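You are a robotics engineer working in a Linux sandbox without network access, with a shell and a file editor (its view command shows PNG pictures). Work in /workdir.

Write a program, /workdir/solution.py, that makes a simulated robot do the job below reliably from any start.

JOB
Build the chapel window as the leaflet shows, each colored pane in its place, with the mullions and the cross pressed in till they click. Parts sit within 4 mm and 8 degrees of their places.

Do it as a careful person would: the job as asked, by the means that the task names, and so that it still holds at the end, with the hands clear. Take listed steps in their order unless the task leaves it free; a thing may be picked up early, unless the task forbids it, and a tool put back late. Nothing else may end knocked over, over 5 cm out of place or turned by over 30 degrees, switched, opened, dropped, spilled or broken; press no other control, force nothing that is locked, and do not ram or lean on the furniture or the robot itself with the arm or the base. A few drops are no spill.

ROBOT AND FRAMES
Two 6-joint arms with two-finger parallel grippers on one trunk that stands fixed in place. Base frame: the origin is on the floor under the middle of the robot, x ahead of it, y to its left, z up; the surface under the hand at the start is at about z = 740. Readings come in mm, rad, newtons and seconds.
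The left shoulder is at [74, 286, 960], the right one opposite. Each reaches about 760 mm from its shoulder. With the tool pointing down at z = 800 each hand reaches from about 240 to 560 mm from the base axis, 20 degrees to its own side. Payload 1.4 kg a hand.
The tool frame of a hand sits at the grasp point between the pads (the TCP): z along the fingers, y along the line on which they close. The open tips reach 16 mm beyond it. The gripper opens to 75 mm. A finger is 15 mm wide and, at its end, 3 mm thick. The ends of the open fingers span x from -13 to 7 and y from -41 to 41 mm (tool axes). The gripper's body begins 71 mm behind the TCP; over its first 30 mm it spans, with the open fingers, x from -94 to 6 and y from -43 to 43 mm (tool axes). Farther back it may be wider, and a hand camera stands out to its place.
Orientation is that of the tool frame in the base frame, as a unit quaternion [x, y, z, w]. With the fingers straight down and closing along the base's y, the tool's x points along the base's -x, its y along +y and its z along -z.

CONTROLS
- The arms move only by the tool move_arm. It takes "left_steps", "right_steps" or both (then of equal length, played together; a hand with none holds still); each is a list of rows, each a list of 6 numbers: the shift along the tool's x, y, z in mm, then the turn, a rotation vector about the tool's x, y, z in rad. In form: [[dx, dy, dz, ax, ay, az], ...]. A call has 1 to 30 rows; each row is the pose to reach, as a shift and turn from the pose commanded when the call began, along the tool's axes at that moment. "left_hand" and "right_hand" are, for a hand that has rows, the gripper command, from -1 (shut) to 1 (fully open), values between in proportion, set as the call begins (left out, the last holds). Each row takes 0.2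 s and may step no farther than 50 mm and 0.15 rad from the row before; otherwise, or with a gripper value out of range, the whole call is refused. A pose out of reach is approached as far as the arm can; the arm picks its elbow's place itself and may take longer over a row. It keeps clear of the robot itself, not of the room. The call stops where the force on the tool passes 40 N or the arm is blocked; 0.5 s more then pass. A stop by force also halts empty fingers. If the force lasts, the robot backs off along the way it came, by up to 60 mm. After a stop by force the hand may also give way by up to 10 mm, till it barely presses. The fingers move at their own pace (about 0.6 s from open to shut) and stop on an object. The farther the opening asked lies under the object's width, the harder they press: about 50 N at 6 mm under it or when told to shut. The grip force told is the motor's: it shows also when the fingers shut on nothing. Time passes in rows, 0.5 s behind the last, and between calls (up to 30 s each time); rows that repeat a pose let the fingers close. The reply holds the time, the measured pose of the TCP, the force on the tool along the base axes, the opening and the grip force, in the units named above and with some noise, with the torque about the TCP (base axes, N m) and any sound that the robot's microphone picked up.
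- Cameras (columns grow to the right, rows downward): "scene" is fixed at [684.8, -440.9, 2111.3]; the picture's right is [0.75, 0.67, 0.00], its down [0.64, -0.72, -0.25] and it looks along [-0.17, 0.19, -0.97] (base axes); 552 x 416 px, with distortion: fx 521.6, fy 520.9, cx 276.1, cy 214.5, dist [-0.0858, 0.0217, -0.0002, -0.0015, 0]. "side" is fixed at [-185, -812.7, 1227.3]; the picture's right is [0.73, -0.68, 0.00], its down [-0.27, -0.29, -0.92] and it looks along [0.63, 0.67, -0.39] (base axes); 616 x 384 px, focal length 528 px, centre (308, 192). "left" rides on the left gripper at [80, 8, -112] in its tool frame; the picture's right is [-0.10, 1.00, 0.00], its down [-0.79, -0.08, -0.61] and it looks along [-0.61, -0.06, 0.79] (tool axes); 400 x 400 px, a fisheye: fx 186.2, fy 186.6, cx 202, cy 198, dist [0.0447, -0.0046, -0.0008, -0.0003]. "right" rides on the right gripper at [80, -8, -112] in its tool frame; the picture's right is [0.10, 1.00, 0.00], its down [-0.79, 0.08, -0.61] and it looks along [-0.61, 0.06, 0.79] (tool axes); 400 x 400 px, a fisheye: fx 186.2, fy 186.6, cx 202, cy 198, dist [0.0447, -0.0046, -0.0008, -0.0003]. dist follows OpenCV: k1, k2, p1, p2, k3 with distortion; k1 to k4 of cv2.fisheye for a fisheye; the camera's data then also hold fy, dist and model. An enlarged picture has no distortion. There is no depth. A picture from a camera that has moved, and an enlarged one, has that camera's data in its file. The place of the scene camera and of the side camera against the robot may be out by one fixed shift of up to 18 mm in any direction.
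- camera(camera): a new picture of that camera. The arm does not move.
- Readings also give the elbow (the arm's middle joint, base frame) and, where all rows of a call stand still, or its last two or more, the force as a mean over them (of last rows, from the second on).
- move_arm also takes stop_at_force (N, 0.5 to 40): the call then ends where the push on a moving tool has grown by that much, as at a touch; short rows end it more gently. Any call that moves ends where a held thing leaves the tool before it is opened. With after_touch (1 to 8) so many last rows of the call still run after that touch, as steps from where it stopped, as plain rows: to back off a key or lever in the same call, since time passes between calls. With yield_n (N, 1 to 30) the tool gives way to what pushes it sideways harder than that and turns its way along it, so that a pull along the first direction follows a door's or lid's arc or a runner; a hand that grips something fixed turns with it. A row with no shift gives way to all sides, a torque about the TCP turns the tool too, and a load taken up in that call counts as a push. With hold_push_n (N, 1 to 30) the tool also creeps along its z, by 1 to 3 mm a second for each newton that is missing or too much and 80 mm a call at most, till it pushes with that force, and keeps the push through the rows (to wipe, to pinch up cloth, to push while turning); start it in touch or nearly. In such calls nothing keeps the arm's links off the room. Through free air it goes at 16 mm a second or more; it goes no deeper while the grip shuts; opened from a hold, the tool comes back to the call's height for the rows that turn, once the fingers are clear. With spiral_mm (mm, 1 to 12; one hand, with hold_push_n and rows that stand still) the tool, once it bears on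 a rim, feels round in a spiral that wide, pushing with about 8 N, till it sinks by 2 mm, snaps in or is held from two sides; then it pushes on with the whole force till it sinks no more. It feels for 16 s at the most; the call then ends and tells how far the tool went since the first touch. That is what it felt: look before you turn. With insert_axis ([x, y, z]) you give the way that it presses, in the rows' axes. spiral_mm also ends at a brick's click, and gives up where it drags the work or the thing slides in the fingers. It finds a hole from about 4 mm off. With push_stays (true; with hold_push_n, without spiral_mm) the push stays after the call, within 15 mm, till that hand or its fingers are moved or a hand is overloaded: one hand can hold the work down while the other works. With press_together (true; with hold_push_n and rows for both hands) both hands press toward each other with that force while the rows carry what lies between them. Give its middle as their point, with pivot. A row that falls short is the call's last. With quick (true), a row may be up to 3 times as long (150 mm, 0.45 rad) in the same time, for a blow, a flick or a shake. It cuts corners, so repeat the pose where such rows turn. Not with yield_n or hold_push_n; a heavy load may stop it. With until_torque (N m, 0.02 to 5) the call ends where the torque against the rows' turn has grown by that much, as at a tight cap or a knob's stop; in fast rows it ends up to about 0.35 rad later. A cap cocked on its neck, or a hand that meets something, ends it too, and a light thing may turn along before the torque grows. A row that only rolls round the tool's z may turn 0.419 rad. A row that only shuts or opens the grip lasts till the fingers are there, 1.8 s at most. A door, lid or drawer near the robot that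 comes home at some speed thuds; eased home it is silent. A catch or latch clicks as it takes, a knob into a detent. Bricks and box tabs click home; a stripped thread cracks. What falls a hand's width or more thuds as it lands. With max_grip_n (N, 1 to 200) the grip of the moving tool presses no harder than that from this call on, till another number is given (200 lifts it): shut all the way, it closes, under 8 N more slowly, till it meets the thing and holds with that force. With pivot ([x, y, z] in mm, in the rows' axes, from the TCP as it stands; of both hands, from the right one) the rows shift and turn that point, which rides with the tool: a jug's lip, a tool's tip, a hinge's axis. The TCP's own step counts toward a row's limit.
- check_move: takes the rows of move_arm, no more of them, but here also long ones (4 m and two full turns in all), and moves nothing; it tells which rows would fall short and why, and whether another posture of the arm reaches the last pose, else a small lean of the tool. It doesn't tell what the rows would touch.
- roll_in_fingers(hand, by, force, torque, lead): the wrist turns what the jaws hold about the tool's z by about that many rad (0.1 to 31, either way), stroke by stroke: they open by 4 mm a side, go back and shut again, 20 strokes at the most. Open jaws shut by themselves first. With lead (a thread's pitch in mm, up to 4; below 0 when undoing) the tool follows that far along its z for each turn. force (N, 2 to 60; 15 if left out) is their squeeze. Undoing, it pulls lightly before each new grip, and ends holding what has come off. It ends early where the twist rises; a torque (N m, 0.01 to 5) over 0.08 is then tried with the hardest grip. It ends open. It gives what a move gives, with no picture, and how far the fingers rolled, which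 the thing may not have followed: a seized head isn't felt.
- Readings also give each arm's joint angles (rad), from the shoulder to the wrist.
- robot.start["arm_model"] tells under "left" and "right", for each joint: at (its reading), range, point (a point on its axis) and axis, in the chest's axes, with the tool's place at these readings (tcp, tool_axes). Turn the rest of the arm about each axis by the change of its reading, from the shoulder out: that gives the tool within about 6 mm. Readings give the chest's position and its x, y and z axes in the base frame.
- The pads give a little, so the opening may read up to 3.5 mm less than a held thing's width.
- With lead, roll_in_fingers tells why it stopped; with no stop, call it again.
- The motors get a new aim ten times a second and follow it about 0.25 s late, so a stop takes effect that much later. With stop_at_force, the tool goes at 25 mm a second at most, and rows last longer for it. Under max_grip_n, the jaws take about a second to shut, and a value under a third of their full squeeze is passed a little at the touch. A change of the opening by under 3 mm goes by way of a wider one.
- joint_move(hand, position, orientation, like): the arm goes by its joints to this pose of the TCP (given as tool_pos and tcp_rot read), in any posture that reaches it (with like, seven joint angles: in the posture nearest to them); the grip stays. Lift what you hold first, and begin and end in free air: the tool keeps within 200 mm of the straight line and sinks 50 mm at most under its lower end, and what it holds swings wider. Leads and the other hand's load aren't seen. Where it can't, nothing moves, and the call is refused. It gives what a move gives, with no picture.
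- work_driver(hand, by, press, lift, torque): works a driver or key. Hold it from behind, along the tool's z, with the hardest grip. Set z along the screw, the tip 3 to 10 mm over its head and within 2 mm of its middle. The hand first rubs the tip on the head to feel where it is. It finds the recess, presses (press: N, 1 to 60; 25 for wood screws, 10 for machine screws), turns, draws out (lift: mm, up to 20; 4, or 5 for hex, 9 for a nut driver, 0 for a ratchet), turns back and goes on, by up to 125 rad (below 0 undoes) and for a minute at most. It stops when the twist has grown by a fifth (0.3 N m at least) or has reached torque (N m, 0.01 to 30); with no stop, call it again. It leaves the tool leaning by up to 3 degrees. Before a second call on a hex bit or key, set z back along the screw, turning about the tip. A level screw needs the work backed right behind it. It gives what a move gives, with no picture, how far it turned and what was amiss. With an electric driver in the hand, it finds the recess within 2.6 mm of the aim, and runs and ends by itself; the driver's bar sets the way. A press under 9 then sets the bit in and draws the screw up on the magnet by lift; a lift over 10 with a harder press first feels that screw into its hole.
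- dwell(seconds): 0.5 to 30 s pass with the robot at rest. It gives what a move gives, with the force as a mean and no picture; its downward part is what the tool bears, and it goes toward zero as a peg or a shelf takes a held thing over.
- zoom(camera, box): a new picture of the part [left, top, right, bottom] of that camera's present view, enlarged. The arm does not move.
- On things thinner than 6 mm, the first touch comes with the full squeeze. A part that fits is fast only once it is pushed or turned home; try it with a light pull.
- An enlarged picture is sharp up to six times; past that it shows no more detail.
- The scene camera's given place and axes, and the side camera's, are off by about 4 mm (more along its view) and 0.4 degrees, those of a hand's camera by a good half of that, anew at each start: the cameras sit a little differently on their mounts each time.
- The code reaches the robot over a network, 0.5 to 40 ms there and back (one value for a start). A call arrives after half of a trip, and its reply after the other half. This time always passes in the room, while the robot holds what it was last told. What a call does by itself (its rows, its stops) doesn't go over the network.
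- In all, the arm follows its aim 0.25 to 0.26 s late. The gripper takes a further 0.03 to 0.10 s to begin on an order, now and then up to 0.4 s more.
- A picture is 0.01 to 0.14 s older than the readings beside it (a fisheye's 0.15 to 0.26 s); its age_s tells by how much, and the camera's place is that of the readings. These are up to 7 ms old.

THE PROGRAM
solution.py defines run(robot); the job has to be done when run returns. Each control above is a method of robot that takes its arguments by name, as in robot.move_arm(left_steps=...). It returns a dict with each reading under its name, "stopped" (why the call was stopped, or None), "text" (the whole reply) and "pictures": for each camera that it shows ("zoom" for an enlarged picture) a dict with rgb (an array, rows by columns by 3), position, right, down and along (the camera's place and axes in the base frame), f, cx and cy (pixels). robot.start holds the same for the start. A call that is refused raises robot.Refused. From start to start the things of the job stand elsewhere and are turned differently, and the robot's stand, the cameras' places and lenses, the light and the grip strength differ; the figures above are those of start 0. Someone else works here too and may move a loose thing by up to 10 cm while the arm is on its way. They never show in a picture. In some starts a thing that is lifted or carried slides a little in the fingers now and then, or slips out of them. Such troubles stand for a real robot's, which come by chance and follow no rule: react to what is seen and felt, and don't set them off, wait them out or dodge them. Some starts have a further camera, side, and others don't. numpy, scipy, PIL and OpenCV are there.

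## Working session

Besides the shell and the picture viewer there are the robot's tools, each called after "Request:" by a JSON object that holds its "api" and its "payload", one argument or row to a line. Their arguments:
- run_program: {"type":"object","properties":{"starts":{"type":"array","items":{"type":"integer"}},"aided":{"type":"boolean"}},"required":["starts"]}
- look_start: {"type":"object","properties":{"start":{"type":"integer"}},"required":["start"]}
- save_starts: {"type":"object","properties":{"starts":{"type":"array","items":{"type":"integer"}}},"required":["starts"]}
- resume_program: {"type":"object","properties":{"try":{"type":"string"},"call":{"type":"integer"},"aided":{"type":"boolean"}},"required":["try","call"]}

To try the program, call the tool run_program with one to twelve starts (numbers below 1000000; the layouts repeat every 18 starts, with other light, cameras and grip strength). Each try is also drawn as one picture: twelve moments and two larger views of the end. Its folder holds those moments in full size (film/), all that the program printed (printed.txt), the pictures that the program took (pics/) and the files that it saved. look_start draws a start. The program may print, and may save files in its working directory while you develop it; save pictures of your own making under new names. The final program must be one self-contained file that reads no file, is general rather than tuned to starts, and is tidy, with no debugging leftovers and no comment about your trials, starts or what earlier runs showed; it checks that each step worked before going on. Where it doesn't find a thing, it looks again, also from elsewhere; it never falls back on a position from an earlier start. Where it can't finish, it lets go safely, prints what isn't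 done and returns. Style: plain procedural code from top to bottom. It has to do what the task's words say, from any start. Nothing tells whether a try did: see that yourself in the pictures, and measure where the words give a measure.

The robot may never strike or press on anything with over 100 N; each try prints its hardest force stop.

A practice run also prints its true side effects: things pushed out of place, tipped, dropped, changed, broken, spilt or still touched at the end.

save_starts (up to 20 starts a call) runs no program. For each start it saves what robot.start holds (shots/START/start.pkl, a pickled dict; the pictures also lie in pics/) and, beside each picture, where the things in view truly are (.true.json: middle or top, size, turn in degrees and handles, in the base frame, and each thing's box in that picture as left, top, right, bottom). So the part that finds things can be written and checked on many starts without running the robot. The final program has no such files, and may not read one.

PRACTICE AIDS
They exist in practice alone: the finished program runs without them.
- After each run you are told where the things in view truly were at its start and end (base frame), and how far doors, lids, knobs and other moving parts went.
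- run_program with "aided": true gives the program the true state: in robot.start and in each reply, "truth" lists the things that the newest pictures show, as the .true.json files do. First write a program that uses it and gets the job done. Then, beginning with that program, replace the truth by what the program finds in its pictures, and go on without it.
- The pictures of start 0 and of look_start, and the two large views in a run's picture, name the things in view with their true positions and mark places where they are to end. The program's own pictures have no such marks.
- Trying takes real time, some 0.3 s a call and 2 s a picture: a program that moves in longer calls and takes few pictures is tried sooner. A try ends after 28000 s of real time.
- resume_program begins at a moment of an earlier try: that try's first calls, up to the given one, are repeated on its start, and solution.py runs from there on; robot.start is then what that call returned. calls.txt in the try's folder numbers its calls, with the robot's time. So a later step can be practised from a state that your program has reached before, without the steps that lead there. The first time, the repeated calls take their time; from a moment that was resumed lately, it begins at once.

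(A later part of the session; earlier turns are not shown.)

```bash
cd /workdir && ls && wc -l src/* && cat build.py && cat hooks.py
```

```text
__pycache__
a.txt
a1.py
b.txt
build.py
c0.py
dev.py
dev.txt
drop.py
e1.py
e10.py
e2.py
e3.py
e5.py
e6.py
e7.py
e8.py
e9.py
ed.py
hooks.py
k0.py
kin.py
lay.py
lg.sh
lg2.sh
lib.py
m1.py
mont.py
off.py
pics
plot.py
reach.py
rect.py
runs
seg.py
shots
solution.py
src
src_old6
src_old7
src_old8
src_old9
st.py
stands.pkl
start0
summ.py
t1.py
t10.py
t11.py
t12.py
t13.py
t14.py
t15.py
t16.py
t17.py
t18.py
t19.py
t2.py
t20.py
t21.py
t22.py
t23.py
t24.py
t25.py
t26.py
t27.py
t28.py
t29.py
t3.py
t30.py
t31.py
t32.py
t33.py
t34.py
t35.py
t36.py
t37.py
t38.py
t39.py
t4.py
t40.py
t41.py
t42.py
t43.py
t44.py
t45.py
t46.py
t47.py
t48.py
t49.py
t5.py
t50.py
t51.py
t6.py
t7.py
t8.py
t9.py
v
vc.py
vf.py
vz.py
zooms.pkl
  136 src/p1_arm.py
  150 src/p2_shapes.py
  399 src/p3_vision.py
  179 src/p4_move.py
  240 src/p5_plan.py
  344 src/p6_look.py
  395 src/p7_job.py
 1843 total
import glob,sys
def text(): return ''.join(open(f).read() for f in sorted(glob.glob('/workdir/src/p*.py')))
if __name__=='__main__':
    open('/workdir/lib.py','w').write(text())
    if len(sys.argv)>1:
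        open('/workdir/solution.py','w').write(text()+''.join('\n\n'+open(f).read() for f in sys.argv[1:] if f!='final'))
# ---- development hooks
import pickle,time,sys,os
np.set_printoptions(precision=2,suppress=True,linewidth=220)
DEV=SimpleNamespace(pics=[],n=0,t0=time.time(),calls=0,last=None,truth={},log=open('dev.txt','w'),keep=True)
def say(*a):
    DEV.log.write('[%d %.0fs] '%(DEV.calls,time.time()-DEV.t0)+' '.join(str(x) for x in a)+'\n');DEV.log.flush()
def state(): return {k:dict(v) for k,v in things.items()}
def overlay(view,names,k=2):
    im=cv2.resize(view['rgb'].astype(np.uint8)[:,:,::-1],None,fx=k,fy=k,interpolation=cv2.INTER_CUBIC)
    e=visible_edges(view,names,900)
    if len(e['at']):
        u=project(view,e['at']);o,c=edge_offsets(view,e,u,2)
        for p,oo,cc,cr,sc in zip(u,o,c,e['crease'],e['scale']):
            good=cc>.3 and abs(oo)<.4+2*np.hypot(.3,.15*sc)
            cv2.circle(im,tuple(int(round(((x+.5)*k-.5)*8)) for x in p),7,((255,255,0) if good else (255,0,255)) if cr else ((0,255,0) if good else (0,0,255)),-1,cv2.LINE_AA,3)
    return im
_fit=fit
def fit(names,views,centre,spread,search=True):
    st=state();r=_fit(names,views,centre,spread,search);DEV.n+=1
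    tw=step_between(shift(*centre),r[0]@shift(*centre))
    say('  fit#%d'%DEV.n,names[0],len(views),'found %.2f'%r[1],'move',tw[:3].round(1),(tw[3:]/DEG).round(1))
    vs=[]
    for v in views:
        if 'id' not in v:
            v['id']=len(DEV.pics);DEV.pics.append(1);cv2.imwrite('view%03d.png'%v['id'],v['rgb'].astype(np.uint8)[:,:,::-1])
        vs.append({k:x for k,x in v.items() if k not in('rgb','maps')})
    with open('fits.pkl','ab') as f: pickle.dump(dict(n=DEV.n,names=names,views=vs,centre=centre,spread=spread,state=st,casts=dict(casts),result=r),f)
    return r
class Spy:
    def __init__(s,robot): s.r=robot;s.start=robot.start;s.Refused=robot.Refused
    def __getattr__(s,k):
        def f(**a):
            DEV.calls+=1;r=getattr(s.r,k)(**a)
            for t in r.get('truth') or []: DEV.truth.setdefault(t['name'],[]).append(t)
            if r.get('heard') or r.get('stopped'): say('   !!',k,r.get('heard'),r.get('stopped'))
            for key in r:
                if 'out of reach' in key: say('   !!',key,r[key])
            DEV.last=r;return r
        return f
def checkpoint():
    A={h:{a:b for a,b in vars(x).items() if a!='robot'} for h,x in arms.items()}
    pickle.dump((state(),vars(belief),A,dict(casts),DEV.calls,[p.part for p in STEPS]),open('ck%04d.pkl'%DEV.calls,'wb'))
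def resume(robot,path):
    st,b,A,c,DEV.calls,parts=pickle.load(open(path,'rb'));things.update(st);vars(belief).update(b);casts.update(c)
    for h in A: arms[h]=SimpleNamespace(robot=robot,**A[h])
    for p,n in zip(STEPS,parts): p.part=n
_settle=settle;_drive=drive
def settle(arm,goal,tip,*a,**k):
    DEV.goal=(goal,tip);DEV.trail=[]
    try: return _settle(arm,goal,tip,*a,**k)
    finally: DEV.goal=None;say('    settle',a[:2],' '.join(DEV.trail))
def drive(arm,*a,**k):
    _drive(arm,*a,**k)
    if getattr(DEV,'goal',None):
        g,t=DEV.goal;d=apply(arm.tool,[t])[0]-apply(g,[t])[0]
        DEV.trail.append('(%.1f %.1f %.1f|%.1f)'%(*d,length(step_between(g,arm.tool)[3:])/DEG))
def tell(robot,cam='scene',keys=('mull','gable')):
    r=robot.camera(camera=cam)
    return ' | '.join('%s %s z%.0f-%.0f y%.0f t%d'%(t['name'][-12:],np.round(t['centre']).astype(int).tolist(),*t['foot_top_z'],t['yaw'],t['tilt']) for t in r.get('truth') or [] if any(k in t['name'] for k in keys))
def wrap(name,before=None,after=None):
    f=globals()[name]
    def g(*a,**k):
        if before: before(*a,**k)
        r=f(*a,**k)
        if after: after(r,*a,**k)
        return r
    globals()[name]=g
def where(arm):
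    if not arm.held or not getattr(DEV,'place',None): return ''
    d=inverse(place_pose(DEV.place,DEV.place.entry))@things[arm.held]['pose']
    return '%s tilt %.1f F%s'%(d[:3,3].round(1),np.arccos(min(1,abs(d[2,2])))/DEG,arm.force)
def snapshot(tag):
    for cam in ('scene','left','right'):
        p=DEV.robot.r.camera(camera=cam)['pictures'][cam];DEV.calls+=1;cv2.imwrite('tr_%s_%s.png'%(tag,cam),p['rgb'][:,:,::-1])
wrap('take_step',lambda *a:checkpoint())
wrap('grab',lambda m:say('=====',m.name,things[m.name]['shape'],'->',m.place.on or m.place.pose[:2,3].round(),m.arm.hand,m.grip[1],'tilt %.0f'%(np.arccos(-m.grasp[2,2])/DEG),'cost %.2f'%m.cost),
     lambda r,m:say('closed',m.arm.opening,step_between(m.grasp,inverse(m.arm.grip))[:3]))
wrap('put',lambda arm,p:setattr(DEV,'place',p),lambda r,arm,p:(setattr(DEV,'place',None),say('PUT',p.part,'latched',belief.latched)))
wrap('leave',lambda arm,p:setattr(DEV,'place',p),lambda r,arm,p:(setattr(DEV,'place',None),say('PUT table latched',belief.latched)))
wrap('dip',lambda arm,*a:say('over',where(arm)),lambda r,arm,*a:say('dip',a[2],where(arm)))
wrap('let_go',lambda arm,*a:say('let go',where(arm)))
wrap('press_home',None,lambda r,arm,c:say('pressed',where(arm),arm.force,belief.latched,'of',c))
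wrap('is_seated',None,lambda r,arm,n:say('seated',n,r))
wrap('confirm',None,lambda r,b:say('confirm',b,r,things[b]['pose'][:3,3].round(),'%.0f'%(heading(things[b]['pose'])/DEG)))
_sight=sight
def sight(arm,base,views,*a,**k):
    o=arm.offset.copy();T=arm.tool;P=things[base]['pose'];r=_sight(arm,base,views,*a,**k)
    with open('sights.pkl','ab') as f: pickle.dump(dict(call=DEV.calls,hand=arm.hand,base=base,ok=r,n=len(views),held=arm.held,aim=arm.aim,read=arm.read,before=o,after=arm.offset,P0=P,P1=things[base]['pose'],sag=arm.sag),f)
    if r and len(views)>1: say('   look',(inverse(things[base]['pose'])@arm.tool-inverse(P)@T)[:3,3].round(1),where(arm))
    return r
wrap('loosest_mullion',None,lambda r:say('loosest',r.part,[(p.part[-1],(top_of(p.part)-apply(place_pose(p),[(0,0,149)])[0]).round(1)) for p in MULLION_STEPS if p.part],tell(DEV.robot,keys=('mull',))))
wrap('locate',None,lambda r,n,p,s:say('locate',n,p.round(),r,middle_of(n).round(),things[n]['pose'][2,:3]))
def _trouble(t):
    say('TROUBLE',t,'| missing',t.missing,[(a.held,a.opening) for a in arms.values()]);snapshot('%04d'%DEV.calls)
    say('   truth',tell(DEV.robot,keys=('pane','mull','gable','light','plinth','cross')))
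wrap('recover',_trouble)
_run=run;_wake=wake;FROM=None
def wake(robot):
    if FROM: resume(robot,'/workdir/runs/%s/ck%04d.pkl'%FROM)
    else: _wake(robot)
def run(robot):
    import traceback
    DEV.robot=Spy(robot)
    try: _run(DEV.robot)
    except BaseException: say(traceback.format_exc())
    say('END latched',belief.latched,'filled',sum(bool(p.part) for p in STEPS),'t',DEV.last.get('t'))
    pickle.dump({'state':state(),'truth':{k:v[-6:] for k,v in DEV.truth.items()}},open('end.pkl','wb'))
```

```bash
cd /workdir && cat src/p1_arm.py src/p2_shapes.py
```

```text
"""Build the chapel window: tea lights, mullions, three rows of panes, gable, cross.

Every part is found in the pictures by fitting a model of its edges. The camera on the hand then
guides the hand to the part and the part to its place. Lengths are in mm, angles in rad, and
poses are 4 x 4 matrices in the base frame.
"""
import itertools
from types import SimpleNamespace

import cv2
import numpy as np
from scipy.optimize import linear_sum_assignment
from scipy.spatial import ConvexHull
from scipy.spatial.transform import Rotation

X, Y, Z = 0, 1, 2
DEG = np.pi / 180
TABLE = 740.0


# ---------------------------------------------------------------- poses

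def shift(x=0.0, y=0.0, z=0.0):
    x, y, z = np.broadcast_arrays(x, y, z)
    pose = np.tile(np.eye(4), x.shape + (1, 1))
    pose[..., :3, 3] = np.stack([x, y, z], -1)
    return pose


def turn(axis, angle):
    i, j = (axis + 1) % 3, (axis + 2) % 3
    pose = np.tile(np.eye(4), np.shape(angle) + (1, 1))
    pose[..., i, i] = pose[..., j, j] = np.cos(angle)
    pose[..., j, i] = np.sin(angle)
    pose[..., i, j] = -np.sin(angle)
    return pose


def inverse(pose):
    return np.linalg.inv(pose)


def apply(pose, points):
    return np.asarray(points, float) @ pose[..., :3, :3].swapaxes(-1, -2) + pose[..., None, :3, 3]


def from_step(step):
    """The pose for a shift and a rotation vector."""
    pose = shift(*step[:3])
    pose[:3, :3] = Rotation.from_rotvec(step[3:]).as_matrix()
    return pose


def step_between(first, second):
    """Shift and rotation vector from one pose to another, along the axes of the first."""
    pose = inverse(first) @ second
    return np.concatenate([pose[..., :3, 3], Rotation.from_matrix(pose[..., :3, :3]).as_rotvec()], -1)


def length(vectors):
    return np.linalg.norm(vectors, axis=-1)


def unit(vectors):
    return vectors / (length(vectors)[..., None] + 1e-12)


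def heading(pose):
    return np.arctan2(pose[1, 0], pose[0, 0])


def on_table(x, y, yaw):
    return shift(x, y, TABLE) @ turn(Z, yaw)


# ---------------------------------------------------------------- the arms' geometry

SIDE = {"left": 1.0, "right": -1.0}
OTHER = {"left": "right", "right": "left"}
LOWEST = np.array([-2.583, -1.536, 0.035, -1.536, 0.035, -2.059])
HIGHEST = np.array([3.019, 2.059, 3.054, 1.536, 3.107, 2.059])
DOWN = turn(Y, np.pi)
WRIST = np.array([-44.0, 0.0, -166.3])


def links(hand, joints):
    """The frames of the six joints and of the tool."""
    s, q = SIDE[hand], np.moveaxis(joints, -1, 0)
    steps = [shift(60, 300 * s, 960) @ turn(Z, -s * q[0]),
             shift(x=20) @ turn(Y, q[1]),
             shift(z=264) @ turn(Y, q[2] - np.pi / 2),
             shift(245, 0, 60) @ turn(Y, q[3] - np.pi / 2),
             shift(z=-74) @ turn(X, s * (q[4] - np.pi / 2)),
             turn(Z, s * q[5]),
             DOWN @ shift(*-WRIST)]
    return list(itertools.accumulate(steps, np.matmul))


def tool_at(hand, joints):
    return links(hand, joints)[-1]


def jacobian(hand, joints, point):
    """How a point that rides on the tool shifts and turns with each joint."""
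    s, frames = SIDE[hand], links(hand, joints)
    axes = np.array([f[:3, k] for f, k in zip(frames, (Z, Y, Y, Y, X, Z))])
    axes *= np.array([-s, 1, 1, 1, s, s])[:, None]
    origins = np.array([f[:3, 3] for f in frames[:6]])
    return np.vstack([np.cross(axes, point - origins).T, axes.T])


def joints_for(hand, pose):
    """The joint angles for a tool pose, NaN where it is out of reach."""
    s = SIDE[hand]
    wrist = apply(pose, [WRIST])[..., 0, :] - [60, 300 * s, 960]
    swing = np.arctan2(wrist[..., 1], wrist[..., 0])
    local = turn(Z, -swing) @ pose
    pitch = np.arctan2(-local[..., 2, 2], local[..., 0, 2])
    out = length(wrist[..., :2]) - 20 - 74 * np.cos(pitch)
    up = wrist[..., 2] + 74 * np.sin(pitch)
    forearm = np.hypot(245, 60)
    cosine = (out ** 2 + up ** 2 - 264 ** 2 - forearm ** 2) / (2 * 264 * forearm)
    bend = np.arccos(np.where(abs(cosine) <= 1, cosine, np.nan))
    shoulder = np.arctan2(out, up) - np.arctan2(forearm * np.sin(bend), 264 + forearm * cosine)
    elbow = bend + np.arctan2(60, 245)
    rest = turn(Y, np.pi / 2 - pitch) @ local @ DOWN
    return np.stack([-s * swing, shoulder, elbow, pitch - shoulder - elbow + np.pi / 2,
                     np.pi / 2 + s * np.arctan2(-rest[..., 1, 2], rest[..., 2, 2]),
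                     s * np.arctan2(-rest[..., 0, 1], rest[..., 0, 0])], -1)


def leeway(joints):
    """The least angle left to a joint's end, a stretched elbow or a folded wrist."""
    room = np.minimum(joints - LOWEST, HIGHEST - joints).min(-1)
    room = np.minimum(room, 0.5 * (joints[..., 2] - 0.5))
    return np.nan_to_num(np.minimum(room, 1.25 - abs(joints[..., 4] - np.pi / 2)), nan=-1.0)


# ---------------------------------------------------------------- shapes

OUTLINE, RIM, LIP = 0, 1, 2


def solid(points, paint, faint=False):
    """A convex solid with its planes and edges. A faint one hides things but is not looked for."""
    points = np.array(points, float)
    planes = ConvexHull(points).equations
    planes = planes[~np.triu(length(planes[:, None] - planes) < 1e-3, 1).any(0)]
    lies_on = abs(points @ planes[:, :3].T + planes[:, 3]) < 0.01
    edges = []
    for a, b in itertools.combinations(range(len(planes)), 2):
        ends = points[lies_on[:, a] & lies_on[:, b]]
        if len(ends) > 1 and not faint:
            order = np.argsort(ends @ np.cross(planes[a, :3], planes[b, :3]))
            edges.append((ends[order[0]], ends[order[-1]], planes[a, :3], planes[b, :3], OUTLINE, paint))
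    return {"points": points, "planes": planes, "edges": edges, "paint": paint}


def rectangle(wide, deep, z, x=0.0, y=0.0):
    return np.array([[x + a * wide / 2, y + b * deep / 2, z] for a, b in ((1, 1), (-1, 1), (-1, -1), (1, -1))])


def circle(radius, z, x=0.0, y=0.0, corners=24):
    angles = np.arange(corners) * 2 * np.pi / corners
    return np.stack([x + radius * np.cos(angles), y + radius * np.sin(angles), 0 * angles + z], -1)


def block(wide, deep, bottom, top, paint, x=0.0, y=0.0, faint=False):
    return solid([*rectangle(wide, deep, bottom, x, y), *rectangle(wide, deep, top, x, y)], paint, faint)


def slab(wide, deep, height, paint, chamfer=1.0):
    """A block with its upper and lower edges broken."""
    rings = [(chamfer, 0), (0, chamfer), (0, height - chamfer), (chamfer, height)]
    return solid([p for inset, z in rings for p in rectangle(wide - 2 * inset, deep - 2 * inset, z)], paint)


def hole(outer, inner, paint):
    """The edges of a hole: its lip on the surface, and its rim below the chamfer."""
    up, edges = np.array([0, 0, 1.0]), []
    for a, b, c, d in zip(outer, np.roll(outer, -1, 0), inner, np.roll(inner, -1, 0)):
        chamfer, wall = unit(np.cross(b - a, c - a)), unit(np.cross(up, b - a))
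        edges += [(a, b, up, chamfer, LIP, paint), (c, d, chamfer, wall, RIM, paint)]
    return edges


def shape(solids, holes=(), spacing=1.5):
    """Solids and holes, with points spread along all of their edges."""
    rows = []
    for a, b, first, second, kind, paint in [e for s in solids for e in s["edges"]] + sum(holes, []):
        count = max(1, int(length(b - a) / spacing))
        for part in (np.arange(count) + 0.5) / count:
            rows.append((a + (b - a) * part, unit(b - a), first, second, kind, paint,
                         min(part, 1 - part) * length(b - a) if length(b - a) > 6 else 3.0))
    keys = ("at", "along", "first", "second", "kind", "paint", "from_end")
    return {"solids": solids, "points": np.vstack([s["points"] for s in solids]),
            "edges": {key: np.array([row[k] for row in rows]) for k, key in enumerate(keys)}}


PLINTH_TOP = 24.0
SOCKETS = [(x, -28.0) for x in (-96, -32, 32, 96)]
RECESSES = [(-50.0, 30.0), (50.0, 30.0)]
RACK_SOCKETS = [(x, 0.0) for x in (-84, -28, 28, 84)]
PANE_SLOTS = [(x, y) for y in (-70, 0, 70) for x in (-75, 0, 75)]
PANE_ROWS = [("green", "red", "green"), ("blue", "yellow", "blue"), ("purple", "white", "purple")]
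PANE_PAINTS = ("green", "red", "blue", "yellow", "purple", "white")
RACK_FLOOR = 6.0
MULLION_LENGTH = 149.0
PANE_HEIGHT = 40.0
GABLE_TOP = 70.0
RECESS_DEPTH, SOCKET_DEPTH, GABLE_DEPTH, BOSS_DEPTH = 6.0, 16.0, 11.0, 12.0


def socket(wide, deep, z, x, y, paint, chamfer=1.1):
    return hole(rectangle(wide + 2 * chamfer, deep + 2 * chamfer, z, x, y),
                rectangle(wide, deep, z - chamfer, x, y), paint)


def mullion_shape():
    solids = []
    for side in (1, -1):
        rings = [(13.0, 3.1, 7.5, 0.0), (16.0, 3.1, 9.0, 1.5), (16.0, 3.1, 9.0, 143.0), (13.0, 4.9, 7.5, 149.0)]
        solids.append(solid([p for wide, inner, outer, z in rings
                             for p in rectangle(wide, outer - inner, z, y=side * (inner + outer) / 2)], "brown"))
    return shape(solids + [block(6, 12, 1, 145, "brown", faint=True)])


def pane_shape(paint):
    rings = [(52, 0), (56, 2), (56, PANE_HEIGHT - 2), (52, PANE_HEIGHT)]
    return shape([solid([p for wide, z in rings for p in rectangle(wide, 5, z)], paint)])


def gable_solids():
    arch = [(110, 0), (110, 17), (90, 30.3), (55, 44.2), (14, 54.1)]
    boss = [*rectangle(28, 26.2, 50), *rectangle(28, 26.2, GABLE_TOP - 1.2), *rectangle(25.6, 23.8, GABLE_TOP)]
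    return [solid([(a * x, b * 15, z) for x, z in arch for a in (1, -1) for b in (1, -1)], "brown"), solid(boss, "brown")]


def cross_solids(foot):
    post = [*rectangle(7, 7, foot), *rectangle(10, 10, foot + 1.5), *rectangle(10, 10, foot + 66)]
    return [solid(post, "gold"), block(38, 10.2, foot + 40.3, foot + 50.2, "gold")]


def finger_shape(side):
    """A finger whose pad lies in the plane y = 0."""
    rings = [[(x, side * y, z) for x in (6, inner) for y in (0, thick)]
             for z, inner, thick in ((15.6, -7.4, 1.9), (-12, -27, 6.6), (-50, -53, 22.3), (-71, -70, 24))]
    return shape([solid(rings[k] + rings[k + 1], "black", faint=k == 2) for k in range(3)])


SHAPES = {
    "plinth": shape([slab(250, 125, PLINTH_TOP, "wood")],
                    [socket(16.7, 18.7, PLINTH_TOP, x, y, "wood") for x, y in SOCKETS]
                    + [hole(circle(21.5, PLINTH_TOP, x, y), circle(20.45, PLINTH_TOP - 1.2, x, y), "wood")
                       for x, y in RECESSES]),
    "mullion rack": shape([slab(220, 60, 26, "wood")], [socket(19.2, 21.2, 26, x, y, "wood") for x, y in RACK_SOCKETS]),
    "pane rack": shape([slab(235, 190, 22, "wood")]),
    "holder": shape([slab(56, 56, 16, "wood")]),
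    "light": shape([solid([*circle(18.5, 0), *circle(19, 0.5), *circle(19, 16), *circle(18, 17)], "white"),
                    solid([*circle(5.5, 17, corners=8), (0, 0, 36)], "flame", faint=True)]),
    "mullion": mullion_shape(),
    "gable": shape(gable_solids(), [socket(11, 11, GABLE_TOP, 0, 0, "brown", 1.4)]),
    "cross": shape(cross_solids(0), spacing=1.0),
    "crown": shape(gable_solids() + cross_solids(GABLE_TOP - BOSS_DEPTH)),
    "stand": shape([block(421, 192, 0, 3, "white"),
                    solid([*rectangle(421, 3, 0, y=-94.5), *rectangle(421, 3, 270, y=54)], "white"),
                    solid([*rectangle(260, 180, 0), *rectangle(260, 2, 225, y=32)], "white", faint=True)], spacing=5),
    "shelf": shape([block(245, 860, 780, 850, "black", x=45, faint=True),
                    block(70, 70, 850, 1700, "black", x=-45, faint=True),
                    block(140, 140, 0, 780, "black", faint=True),
                    *(block(110, 110, 850, 1000, "black", x=60, y=y, faint=True) for y in (-300, 300))]),
    "finger+": finger_shape(1),
    "finger-": finger_shape(-1),
    "palm": shape([block(100, 110, -170, -68, "black", x=-44, faint=True)]),
    **{paint + " pane": pane_shape(paint) for paint in (*PANE_PAINTS, "tinted")},
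}
WEIGHTS = {"gable": 1.5, "crown": 1.6, "mullion": 0.2, "light": 0.15}

# The ways in which each kind of part comes to rest, upright first, and the turns that leave it as it was.
RESTS = {kind: np.array([np.eye(4), *(turn(axis, angle * DEG) for axis, angle in tilts)])
         for kind, tilts in {"light": [(Y, 90), (Y, 133)], "mullion": [(X, 90), (Y, 90)], "pane": [(X, 90)],
                             "cross": [(X, 90), (Y, 69), (Y, 132)], "gable": [(X, 90)], "crown": [(X, 90)]}.items()}
HALF_TURNS = turn(Z, np.array([0, np.pi]))
SYMMETRIES = {"light": turn(Z, np.arange(0, 360, 20) * DEG), "mullion": HALF_TURNS, "gable": HALF_TURNS,
              "cross": HALF_TURNS, "crown": HALF_TURNS,
              "pane": np.concatenate([HALF_TURNS, HALF_TURNS @ shift(z=PANE_HEIGHT) @ turn(X, np.pi)])}
```

```bash
cd /workdir && cat src/p3_vision.py
```

```text
# ---------------------------------------------------------------- pictures

TABLE_MIDDLE, TABLE_REACH = np.array([480, 50]), np.array([280, 650])
TABLE_TINT = np.array([-0.135, -0.085])
PAINTS = {"wood": (67, 16, 0.22, 0.7), "brown": (39, 14, 0.22, 0.9), "gold": (76, 14, 0.7, 9.0),
          "yellow": (82, 14, 0.7, 9.0), "red": (0, 20, 0.7, 9.0), "green": (140, 28, 0.4, 9.0),
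          "blue": (-134, 25, 0.45, 9.0), "purple": (-58, 28, 0.35, 9.0), "table": (-148, 35, 0.085, 0.35)}
things = {}
casts = {}
chance = np.random.default_rng(0)


def kind_of(name):
    return things[name]["shape"].split()[-1]


def tints(rgb):
    logs = np.log(rgb.astype(np.float32) + 6)
    return np.stack([logs[..., 0] - logs[..., 1], logs[..., 1] - logs[..., 2]], -1)


def make_view(camera, picture):
    pose = shift(*picture["position"])
    pose[:3, :3] = Rotation.from_matrix(np.array([picture[k] for k in ("right", "down", "along")]).T).as_matrix()
    return {"camera": camera, "pose": pose, "rgb": picture["rgb"].astype(np.float32), "maps": {},
            "focal": np.array([picture["f"], picture.get("fy", picture["f"])]),
            "centre": np.array([picture["cx"], picture["cy"]]),
            "fisheye": picture.get("model") == "fisheye", "dist": picture.get("dist", [0.0] * 5)}


def project(view, points):
    local = (np.asarray(points) - view["pose"][:3, 3]) @ view["pose"][:3, :3]
    k = view["dist"]
    if view["fisheye"]:
        angle = np.arctan2(length(local[..., :2]), local[..., 2])[..., None]
        flat = unit(local[..., :2]) * angle * np.polyval([k[3], k[2], k[1], k[0], 1], angle ** 2)
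    else:
        flat = local[..., :2] / np.maximum(local[..., 2:], 1.0)
        r2 = np.minimum(length(flat) ** 2, 2.0)[..., None]
        skew = np.array([k[3], k[2]])
        flat = flat * (np.polyval([k[4], k[1], k[0], 1], r2) + 2 * (flat @ skew)[..., None]) + r2 * skew
    return flat * view["focal"] + view["centre"] - 0.5


def rays(view, pixels):
    """The directions in which pixels look."""
    lens = np.diag([*view["focal"], 1.0])
    lens[:2, 2] = view["centre"] - 0.5
    undistort = cv2.fisheye.undistortPoints if view["fisheye"] else cv2.undistortPoints
    flat = undistort(np.array(pixels, float).reshape(-1, 1, 2), lens, np.array(view["dist"], float))[:, 0]
    return unit(np.c_[flat, np.ones(len(flat))]) @ view["pose"][:3, :3].T


def in_picture(view, pixels, border=4):
    size = np.array(view["rgb"].shape[1::-1])
    inside = ((pixels > border) & (pixels < size - 1 - border)).all(-1)
    return inside & (length(pixels - size / 2) < 0.53 * size[0] - border) if view["fisheye"] else inside


def sample(image, pixels):
    """The image's values at an array of pixels, rows by columns by 2."""
    return cv2.remap(image, pixels.astype(np.float32), None, cv2.INTER_LINEAR, borderMode=cv2.BORDER_REPLICATE)


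def learn_cast(view):
    """Take the camera's colour cast from the pale blue table."""
    x, y = np.mgrid[230:620:6, -400:450:6].reshape(2, -1)
    pixels = project(view, np.stack([x, y, 0 * x + TABLE], -1))
    colours = sample(view["rgb"], pixels[None])[0][in_picture(view, pixels)]
    tint = tints(colours)
    pale = tint[(length(tint) < 0.33) & (colours.mean(-1) > 95)]
    casts[view["camera"]] = np.percentile(pale, 30, 0) - TABLE_TINT if len(pale) > 100 else np.zeros(2)


def ramp(values, low, high):
    return np.clip((values - low) / (high - low), 0, 1)


def paint_map(view, paint):
    """How well each pixel matches a paint, from 0 to 1."""
    maps = view["maps"]
    if not maps:
        smooth = cv2.GaussianBlur(view["rgb"], (0, 0), 0.7)
        tint = tints(smooth) - casts[view["camera"]] * ramp(smooth[..., 1:], 256, 225)
        tint[..., 0] = np.where((smooth[..., 0] > 246) & (tint[..., 1] > 0.15),
                                np.maximum(tint[..., 0], np.minimum(0.45 * tint[..., 1], 0.24)), tint[..., 0])
        maps.update(hue=np.arctan2(tint[..., 1], tint[..., 0]) / DEG, depth=length(tint),
                    light=np.log(view["rgb"].mean(-1) + 6))
    if paint not in maps:
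        if paint == "white":
            shaded = 0.14 * ramp(maps["light"], 5.35, 5.1)
            match = (ramp(maps["depth"] - shaded, 0.18, 0.11) * ramp(maps["light"], 4.0, 4.4)
                     * (1 - paint_map(view, "table")))
        elif paint == "tinted":
            match = np.max([paint_map(view, one) for one in PANE_PAINTS], 0)
        elif paint == "black":
            match = ramp(maps["depth"], 0.26, 0.16) * ramp(maps["light"], 4.7, 4.3)
        else:
            hue, width, low, high = PAINTS[paint]
            match = (ramp(abs((maps["hue"] - hue + 180) % 360 - 180), 1.3 * width, 0.7 * width)
                     * ramp(maps["depth"], 0.7 * low, 1.15 * low) * ramp(maps["depth"], 1.2 * high, 0.85 * high))
        maps[paint] = match.astype(np.float32)
    return maps[paint]


# ---------------------------------------------------------------- fitting shapes to pictures

def first_hits(origin, ends, among=None):
    """For rays from a point: where each first meets a known thing (1 at its end), and the paint there."""
    nearest, paints = np.full(len(ends), np.inf), np.full(len(ends), "", "U8")
    ways = unit(ends - origin)
    for thing in things.values() if among is None else among:
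        back = inverse(thing["pose"])
        start = apply(back, [origin])[0]
        for part in SHAPES[thing["shape"]]["solids"]:
            middle = (part["points"].min(0) + part["points"].max(0)) / 2
            towards = thing["pose"][:3, :3] @ (middle - start)
            near = np.flatnonzero(length(np.cross(ways, towards)) < length(part["points"] - middle).max())
            slope = (apply(back, ends[near]) - start) @ part["planes"][:, :3].T + 1e-12
            crossing = -(part["planes"][:, :3] @ start + part["planes"][:, 3]) / slope
            enter = np.where(slope < 0, crossing, -np.inf).max(1)
            hit = (enter < np.where(slope > 0, crossing, np.inf).min(1)) & (enter > 0) & (enter < nearest[near])
            nearest[near[hit]], paints[near[hit]] = enter[hit], part["paint"]
    return nearest, paints


def pick_rows(table, rows):
    return {key: column[rows] for key, column in table.items()}


def visible_edges(view, names, most=500):
    """Points on those edges of the named things that the view should show."""
    eye, tables = view["pose"][:3, 3], []
    for name in names:
        edges, pose = dict(SHAPES[things[name]["shape"]]["edges"]), things[name]["pose"]
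        edges["at"] = apply(pose, edges["at"])
        edges.update({key: edges[key] @ pose[:3, :3].T for key in ("along", "first", "second")})
        tables.append(edges)
    edges = {key: np.concatenate([table[key] for table in tables]) for key in tables[0]}
    ray = unit(edges["at"] - eye)
    facing = -np.array([(ray * edges[key]).sum(-1) for key in ("first", "second")])
    mirroring = (facing > 0) & (facing < 0.1) & np.isin(edges["paint"], PANE_PAINTS)
    first, second = (facing > 0) & ~mirroring
    edges["mirroring"] = mirroring.any(0)
    sharp = (edges["first"] * edges["second"]).sum(-1) < 0.75
    wanted = np.choose(edges["kind"], [(first != second) | (first & sharp), first, first & ~second])
    edges["crease"] = (edges["kind"] == OUTLINE) & first & second
    outward = unit(np.cross(edges["along"], ray))
    lean = edges["second"] + edges["first"] * np.where(first & second, -1, 1)[:, None]
    edges["outward"] = outward * np.sign((outward * lean).sum(-1))[:, None]
    pixels = project(view, edges["at"])
    tangent = project(view, edges["at"] + edges["along"] * 0.1) - pixels
    across = project(view, edges["at"] + edges["outward"] * 0.1) - pixels
    normal = unit(tangent[:, ::-1] * [1, -1])
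    edges["normal"] = normal * np.sign((normal * across).sum(-1))[:, None]
    edges["scale"] = abs((normal * across).sum(-1)) * 10 + 1e-6
    wanted &= in_picture(view, pixels) & (edges["from_end"] * length(tangent) * 10 > 1.2)
    rows = np.flatnonzero(wanted)
    cells = np.c_[pixels[rows] // 3, (edges["normal"][rows] * 1.2).round(), edges["crease"][rows]]
    rows = rows[np.sort(np.unique(cells, axis=0, return_index=True)[1])]
    edges = pick_rows(edges, rows[::1 + len(rows) // (2 * most)])
    aside = edges["outward"] * (2.5 / edges["scale"])[:, None]
    slack = np.where(edges["kind"] == OUTLINE, 0.4, 5.0) / length(edges["at"] - eye)
    free = first_hits(eye, edges["at"])[0] > 1 - slack
    for side in (-1, 1):
        reach, paints = first_hits(eye, edges["at"] + side * aside)
        free &= (reach > 1 - slack - 3 * length(aside) / length(edges["at"] - eye)) | (paints == edges["paint"]) & (side < 0)
    edges["crease"] |= (edges["kind"] == OUTLINE) & (paints == edges["paint"]) & ~edges["mirroring"]
    edges["channel"] = np.where(edges["kind"] == OUTLINE, edges["paint"], "light")
    rows = np.flatnonzero(free)
    return pick_rows(edges, rows[::1 + len(rows) // most])


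def correction(twist, centre):
    return shift(*centre) @ from_step(twist) @ shift(*-centre)


def pixel_slopes(view, points, centre):
    """How the pixels of points move when the points shift, and turn about a centre."""
    pixels = project(view, points)
    moves = [np.broadcast_to(axis, points.shape) for axis in np.eye(3)]
    moves += [np.cross(axis, points - centre) for axis in np.eye(3)]
    sizes = [0.1] * 3 + [0.001] * 3
    return pixels, np.stack([(project(view, points + m * s) - pixels) / s for m, s in zip(moves, sizes)], -1)


def outline_slope(view, channel, blur):
    """The gradient of a paint's map, scaled to about 1 at a clean outline."""
    if (channel, blur) not in view["maps"]:
        paint_map(view, "table")
        smooth = cv2.GaussianBlur(paint_map(view, channel), (0, 0), blur)
        slope = np.dstack(np.gradient(smooth)[::-1]) * 2.5 * blur
        view["maps"][channel, blur] = (slope / np.maximum(1, length(slope))[..., None]).astype(np.float32)
    return view["maps"][channel, blur]


def rough_fit(view, edges, centre, spread):
    """Search widely for the move, in units of the spread, that lays outlines on their paints."""
    rows = np.flatnonzero(~edges["crease"])
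    edges = pick_rows(edges, rows[::1 + len(rows) // 250])
    if len(rows) < 10:
        return np.zeros(spread.shape[1])
    pixels, slopes = pixel_slopes(view, edges["at"], centre)
    slopes = slopes @ spread
    stiffness, axes = np.linalg.eigh(np.einsum("nia,nib->ab", slopes, slopes) / len(pixels))
    tries = chance.normal(size=(3000, len(axes))) * 1.3
    tries[0] = 0
    for blur in (5.0, 3.5, 2.5, 1.8, 1.3):
        moved = pixels + (tries @ slopes.reshape(-1, len(axes)).T).reshape(len(tries), -1, 2)
        score = -0.008 * (tries ** 2).sum(1)
        for channel in np.unique(edges["channel"]):
            mine = edges["channel"] == channel
            slope = sample(outline_slope(view, channel, blur), moved[:, mine])
            score -= np.einsum("kni,ni->k", slope, edges["normal"][mine]) / len(pixels)
        best = tries[np.argsort(-score)[:25]]
        jitter = np.minimum(0.6, 0.4 * blur / np.sqrt(abs(stiffness) + 1e-9))
        tries = np.vstack([best, best.repeat(32, 0) + (chance.normal(size=(800, len(axes))) * jitter) @ axes.T])
    return best[0]


def edge_offsets(view, edges, pixels, reach):
    """Along each normal: how far off the likeliest edge lies, and how clear it is (0 to 1)."""
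    steps = np.arange(-reach - 2, reach + 2.1, 0.5)
    line = pixels[:, None] + steps[:, None] * edges["normal"][:, None]
    beside = (edges["normal"][:, ::-1] * [1, -1])[:, None]
    colour = sum(sample(view["rgb"], line + k * beside) for k in (-1, 0, 1)) / 3
    change = colour[:, 5:-3] ** 1.5 - colour[:, 3:-5] ** 1.5
    inner, outer = np.log(colour[:, 1:-7] + 10), np.log(colour[:, 7:-1] + 10)
    match = np.zeros(line.shape[:2], np.float32)
    for paint in np.unique(edges["paint"]):
        match[edges["paint"] == paint] = sample(paint_map(view, paint), line[edges["paint"] == paint])
    gate = np.where(edges["crease"][:, None], np.minimum(match[:, :-8], match[:, 8:]),
                    (0.15 + 0.85 * match[:, :-8]) * (1 - 0.6 * match[:, 8:]))
    gate = np.where(edges["kind"][:, None] == OUTLINE, gate, (change.sum(-1) < 0) * match[:, :-8] ** 0.3)
    size = length(change)
    clarity = ramp(length(outer - inner), 0.06, 0.35) * gate
    peak = (size[:, 1:-1] >= size[:, :-2]) & (size[:, 1:-1] > size[:, 2:])
    merit = peak * (clarity * np.sqrt(size) * np.exp(-(steps[4:-4] / reach) ** 2))[:, 1:-1]
    rows, k = np.arange(len(pixels)), merit.argmax(1) + 1
    before, here, after = size[rows, k - 1], size[rows, k], size[rows, k + 1]
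    offsets = steps[k + 4] + 0.25 * np.clip((after - before) / (2 * here - before - after + 1e-6), -1, 1)
    return offsets, clarity[rows, k] * (merit.max(1) > 0)


def move_things(names, move):
    for name in names:
        things[name]["pose"] = move @ things[name]["pose"]


def fit(names, views, centre, spread, search=True):
    """Find the rigid move that lays the named things on the pictures.

    The columns of spread are the moves (shift, turn about centre) to be expected. Gives the move,
    the share of the outline that was found again, and the spread that is left.
    """
    amount, move, found, information = np.zeros(spread.shape[1]), np.eye(4), 0.0, np.eye(spread.shape[1])
    if search:
        amount = rough_fit(views[0], visible_edges(views[0], names), centre, spread)
    for count, reaches in enumerate([(4, 3, 2)] + [(6, 4, 3)] * (len(views) > 1) + [(2, 2)]):
        move = correction(spread @ amount, centre)
        move_things(names, move)
        seen = [(view, visible_edges(view, names)) for view in (views if count else views[:1])]
        move_things(names, inverse(move))
        seen = [(view, edges, apply(inverse(move), edges["at"])) for view, edges in seen if len(edges["at"]) > 5]
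        if not seen:
            return np.eye(4), 0.0, spread
        for reach in reaches:
            rows = []
            for view, edges, points in seen:
                twist = spread @ amount
                pixels, slopes = pixel_slopes(view, apply(correction(twist, centre), points), centre + twist[:3])
                offsets, clarity = edge_offsets(view, edges, pixels, reach)
                noise = np.hypot(0.3, 0.15 * edges["scale"])
                weight = clarity * np.where(edges["crease"], 0.3, 1) * min(1, 60 / len(points))
                rows.append((np.einsum("ni,nia->na", edges["normal"], slopes) @ spread, offsets, noise, weight,
                             clarity, edges["crease"]))
            slopes, offsets, noise, weight, clarity, crease = map(np.concatenate, zip(*rows))
            change = np.zeros(len(amount))
            for loose in (2 * reach, reach, 2, 2):
                trust = weight / noise ** 2 / (1 + ((offsets - slopes @ change) / (loose * noise)) ** 2) ** 2
                information = np.eye(len(amount)) + (slopes.T * trust) @ slopes
                change = np.linalg.solve(information, (slopes.T * trust) @ offsets - amount)
            amount = amount + change
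            close = abs(offsets - slopes @ change) < 0.4 + 2 * noise
            counted = ~crease | ((~crease).sum() < 15)
            found = (close & (clarity > 0.3) & counted).sum() / max(12, counted.sum())
    return correction(spread @ amount, centre), found, spread @ np.linalg.cholesky(np.linalg.inv(information))


# ---------------------------------------------------------------- searching the table

def footprint(members, cell):
    """Probe points for a group of things at the origin: on its top, and on a ring round it."""
    points = np.vstack([apply(m["pose"], SHAPES[m["shape"]]["points"]) for m in members])
    half = int(abs(points[:, :2]).max() / cell) + 6
    x, y = np.mgrid[-half:half + 1, -half:half + 1].reshape(2, -1) * cell
    reach, paints = first_hits(np.array([0, 0, 1e6]), np.stack([x, y, 0 * x], -1), members)
    heights = np.where(np.isfinite(reach), (1 - reach) * 1e6, 0)
    inside = np.isfinite(reach).reshape(2 * half + 1, -1)
    away = cv2.distanceTransform((~inside).astype(np.uint8), cv2.DIST_L2, 3).ravel()
    layers = {}
    for paint in set(paints) & {"white", *PAINTS}:
        levels = np.where(paints == paint, (heights / (4 * cell)).round(), -1)
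        share = (paints == paint).sum() ** 0.5 / sum((paints == p).sum() ** 0.5 for p in set(paints) - {""})
        for level in np.unique(levels[levels >= 0]):
            chosen = levels == level
            layers[paint, heights[chosen].mean()] = (np.c_[x, y][chosen], share / (paints == paint).sum())
    ring = (away > 1.3) & (away < 4.3)
    main = SHAPES[members[0]["shape"]]["solids"][0]["paint"]
    layers[main, 0.4 * min(points[:, 2].max(), 24) + 0.01] = (np.c_[x, y][ring], -1 / ring.sum())
    return layers, int(half * 1.42)


def likely_places(view, members, yaws, count, middle=TABLE_MIDDLE, reach=TABLE_REACH, cell=3.0):
    """The places on the table, within reach of a middle, where the picture looks most like the group."""
    layers, half = footprint(members, cell)
    x, y = np.meshgrid(*(np.arange(m - r, m + r, cell) for m, r in zip(middle, reach)), indexing="ij")
    wide_x, wide_y = np.meshgrid(x[0, 0] + np.arange(-half, len(x) + half) * cell,
                                 y[0, 0] + np.arange(-half, x.shape[1] + half) * cell, indexing="ij")
    flats = {}
    for paint, height in layers:
        pixels = project(view, np.stack([wide_x, wide_y, 0 * wide_x + TABLE + height], -1))
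        flats[paint, height] = np.where(in_picture(view, pixels, 0), sample(paint_map(view, paint), pixels), 0.3)
    best, best_yaw = np.full(x.shape, -1.0), np.zeros(x.shape)
    for yaw in yaws:
        score = 0
        for key, (probes, weight) in layers.items():
            kernel = np.zeros((2 * half + 1,) * 2, np.float32)
            np.add.at(kernel, tuple((probes @ turn(Z, yaw)[:2, :2].T / cell).round().astype(int).T + half), weight)
            score += cv2.matchTemplate(flats[key].astype(np.float32), kernel, cv2.TM_CCORR)
        best_yaw, best = np.where(score > best, yaw, best_yaw), np.maximum(score, best)
    places = []
    for _ in range(count):
        k = np.unravel_index(best.argmax(), best.shape)
        places.append((best[k], on_table(x[k], y[k], best_yaw[k])))
        best[np.hypot(x - x[k], y - y[k]) < 0.5 * half * cell] = -1
    return places


def at_height(view, pixels, height):
    """The points that pixels show, if these lie at a height over the table."""
    eye, ways = view["pose"][:3, 3], rays(view, pixels)
    return eye + ways * (TABLE + height - eye[2]) / np.minimum(ways[:, 2:], -0.05)


def stray_paint(view, paint):
    """A map that is 1 where a paint shows that no known thing accounts for, 0 where it may be hidden, and else negative."""
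    shown, eye = paint_map(view, paint) > 0.5, view["pose"][:3, 3]
    grid = np.mgrid[0:shown.shape[0]:2, 0:shown.shape[1]:2][::-1] + 0.5
    ends = at_height(view, grid.reshape(2, -1).T, 0)
    reach, paints = first_hits(eye, ends)
    behind = first_hits(eye, ends, [thing for thing in things.values() if thing["shape"] in ("stand", "shelf")])[0]
    known, tall = (cv2.resize(mask.reshape(grid.shape[1:]).astype(np.float32), shown.shape[::-1])
                   for mask in (~np.isin(paints, ["", "wood"]) | (behind < 1), (1 - reach) * (eye[2] - TABLE) > 45))
    margin = np.ones((2 * int(2 * view["focal"][0] / (eye[2] - TABLE)) + 3,) * 2)
    return np.where(shown, 1 - np.ceil(cv2.dilate(known, margin)), 0.65 * tall - 0.7)


def stray_patches(view, paint, near):
    """The pixels of each patch of stray paint over the table, large and near ones first."""
    count, labels = cv2.connectedComponents((stray_paint(view, paint) > 0).astype(np.uint8))
    patches = []
    for label in np.flatnonzero(np.bincount(labels.ravel(), minlength=count)[1:] > 8) + 1:
        pixels = np.argwhere(labels == label)[:, ::-1]
        point = at_height(view, [pixels.mean(0)], 15)[0]
        area = len(pixels) * (length(point - view["pose"][:3, 3]) / view["focal"][0]) ** 2
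        if 60 < area < 25000 and (abs(point[:2] - TABLE_MIDDLE) < TABLE_REACH + 40).all():
            patches.append((length((point - near)[:2]) / 150 - np.log(min(area, 1500)), pixels))
    return [pixels for _, pixels in sorted(patches, key=lambda patch: patch[0])]


def likely_poses(view, name, pixel, wobble):
    """Poses in which a part covers the stray paint round a pixel best: at rest on the table or a rack, or leaning."""
    form = SHAPES[things[name]["shape"]]
    paint = form["solids"][0]["paint"]
    inside = np.vstack([chance.dirichlet([0.7 / len(part["points"])] * len(part["points"]), 60) @ part["points"]
                        for part in form["solids"] if part["paint"] == paint])
    middle, stray = inside.mean(0), cv2.GaussianBlur(stray_paint(view, paint), (0, 0), 2)
    poses = (turn(Z, np.arange(0, 360, 30) * DEG)[:, None] @ RESTS[kind_of(name)]).reshape(-1, 4, 4)
    poses[:, :3, 3] = [at_height(view, [pixel], -apply(pose, inside - middle)[:, 2].min())[0] for pose in poses]
    eye, reach = view["pose"][:3, 3], length(inside - middle).max()
    for scatter in np.repeat([1.0, 0.6, 0.35, 0.2, 0.1], 4):
        noise = chance.normal(size=(len(poses), 40, 6)) * scatter * (np.arange(40) > 0)[:, None]
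        tries = poses[:, None].repeat(40, 1)
        turns = Rotation.from_rotvec((noise[..., 3:] * [wobble, wobble, 0.3]).reshape(-1, 3)).as_matrix()
        tries[..., :3, :3] = turns.reshape(-1, 40, 3, 3) @ tries[..., :3, :3]
        tries[..., :2, 3] += 0.2 * reach * noise[..., :2]
        floor = TABLE + chance.choice([0, PLINTH_TOP], tries.shape[:2]) + 3 * noise[..., 2]
        rise = (floor - apply(tries, form["points"] - middle)[..., 2].min(-1)) * (np.arange(40) > 0)
        ways = eye - tries[..., :3, 3]
        tries[..., :3, 3] += ways * (rise / ways[..., 2])[..., None]
        pixels = project(view, apply(tries, inside - middle))
        spread = pixels - pixels.mean(-2, keepdims=True)
        scores = (abs(np.linalg.det(spread.swapaxes(-1, -2) @ spread)) ** 0.3
                  * sample(stray, pixels.reshape(-1, len(inside), 2)).mean(1).reshape(len(poses), -1))
        poses, best = tries[np.arange(len(poses)), scores.argmax(1)], scores.max(1)
    return poses[np.argsort(-best)[:28]] @ shift(*-middle)
```

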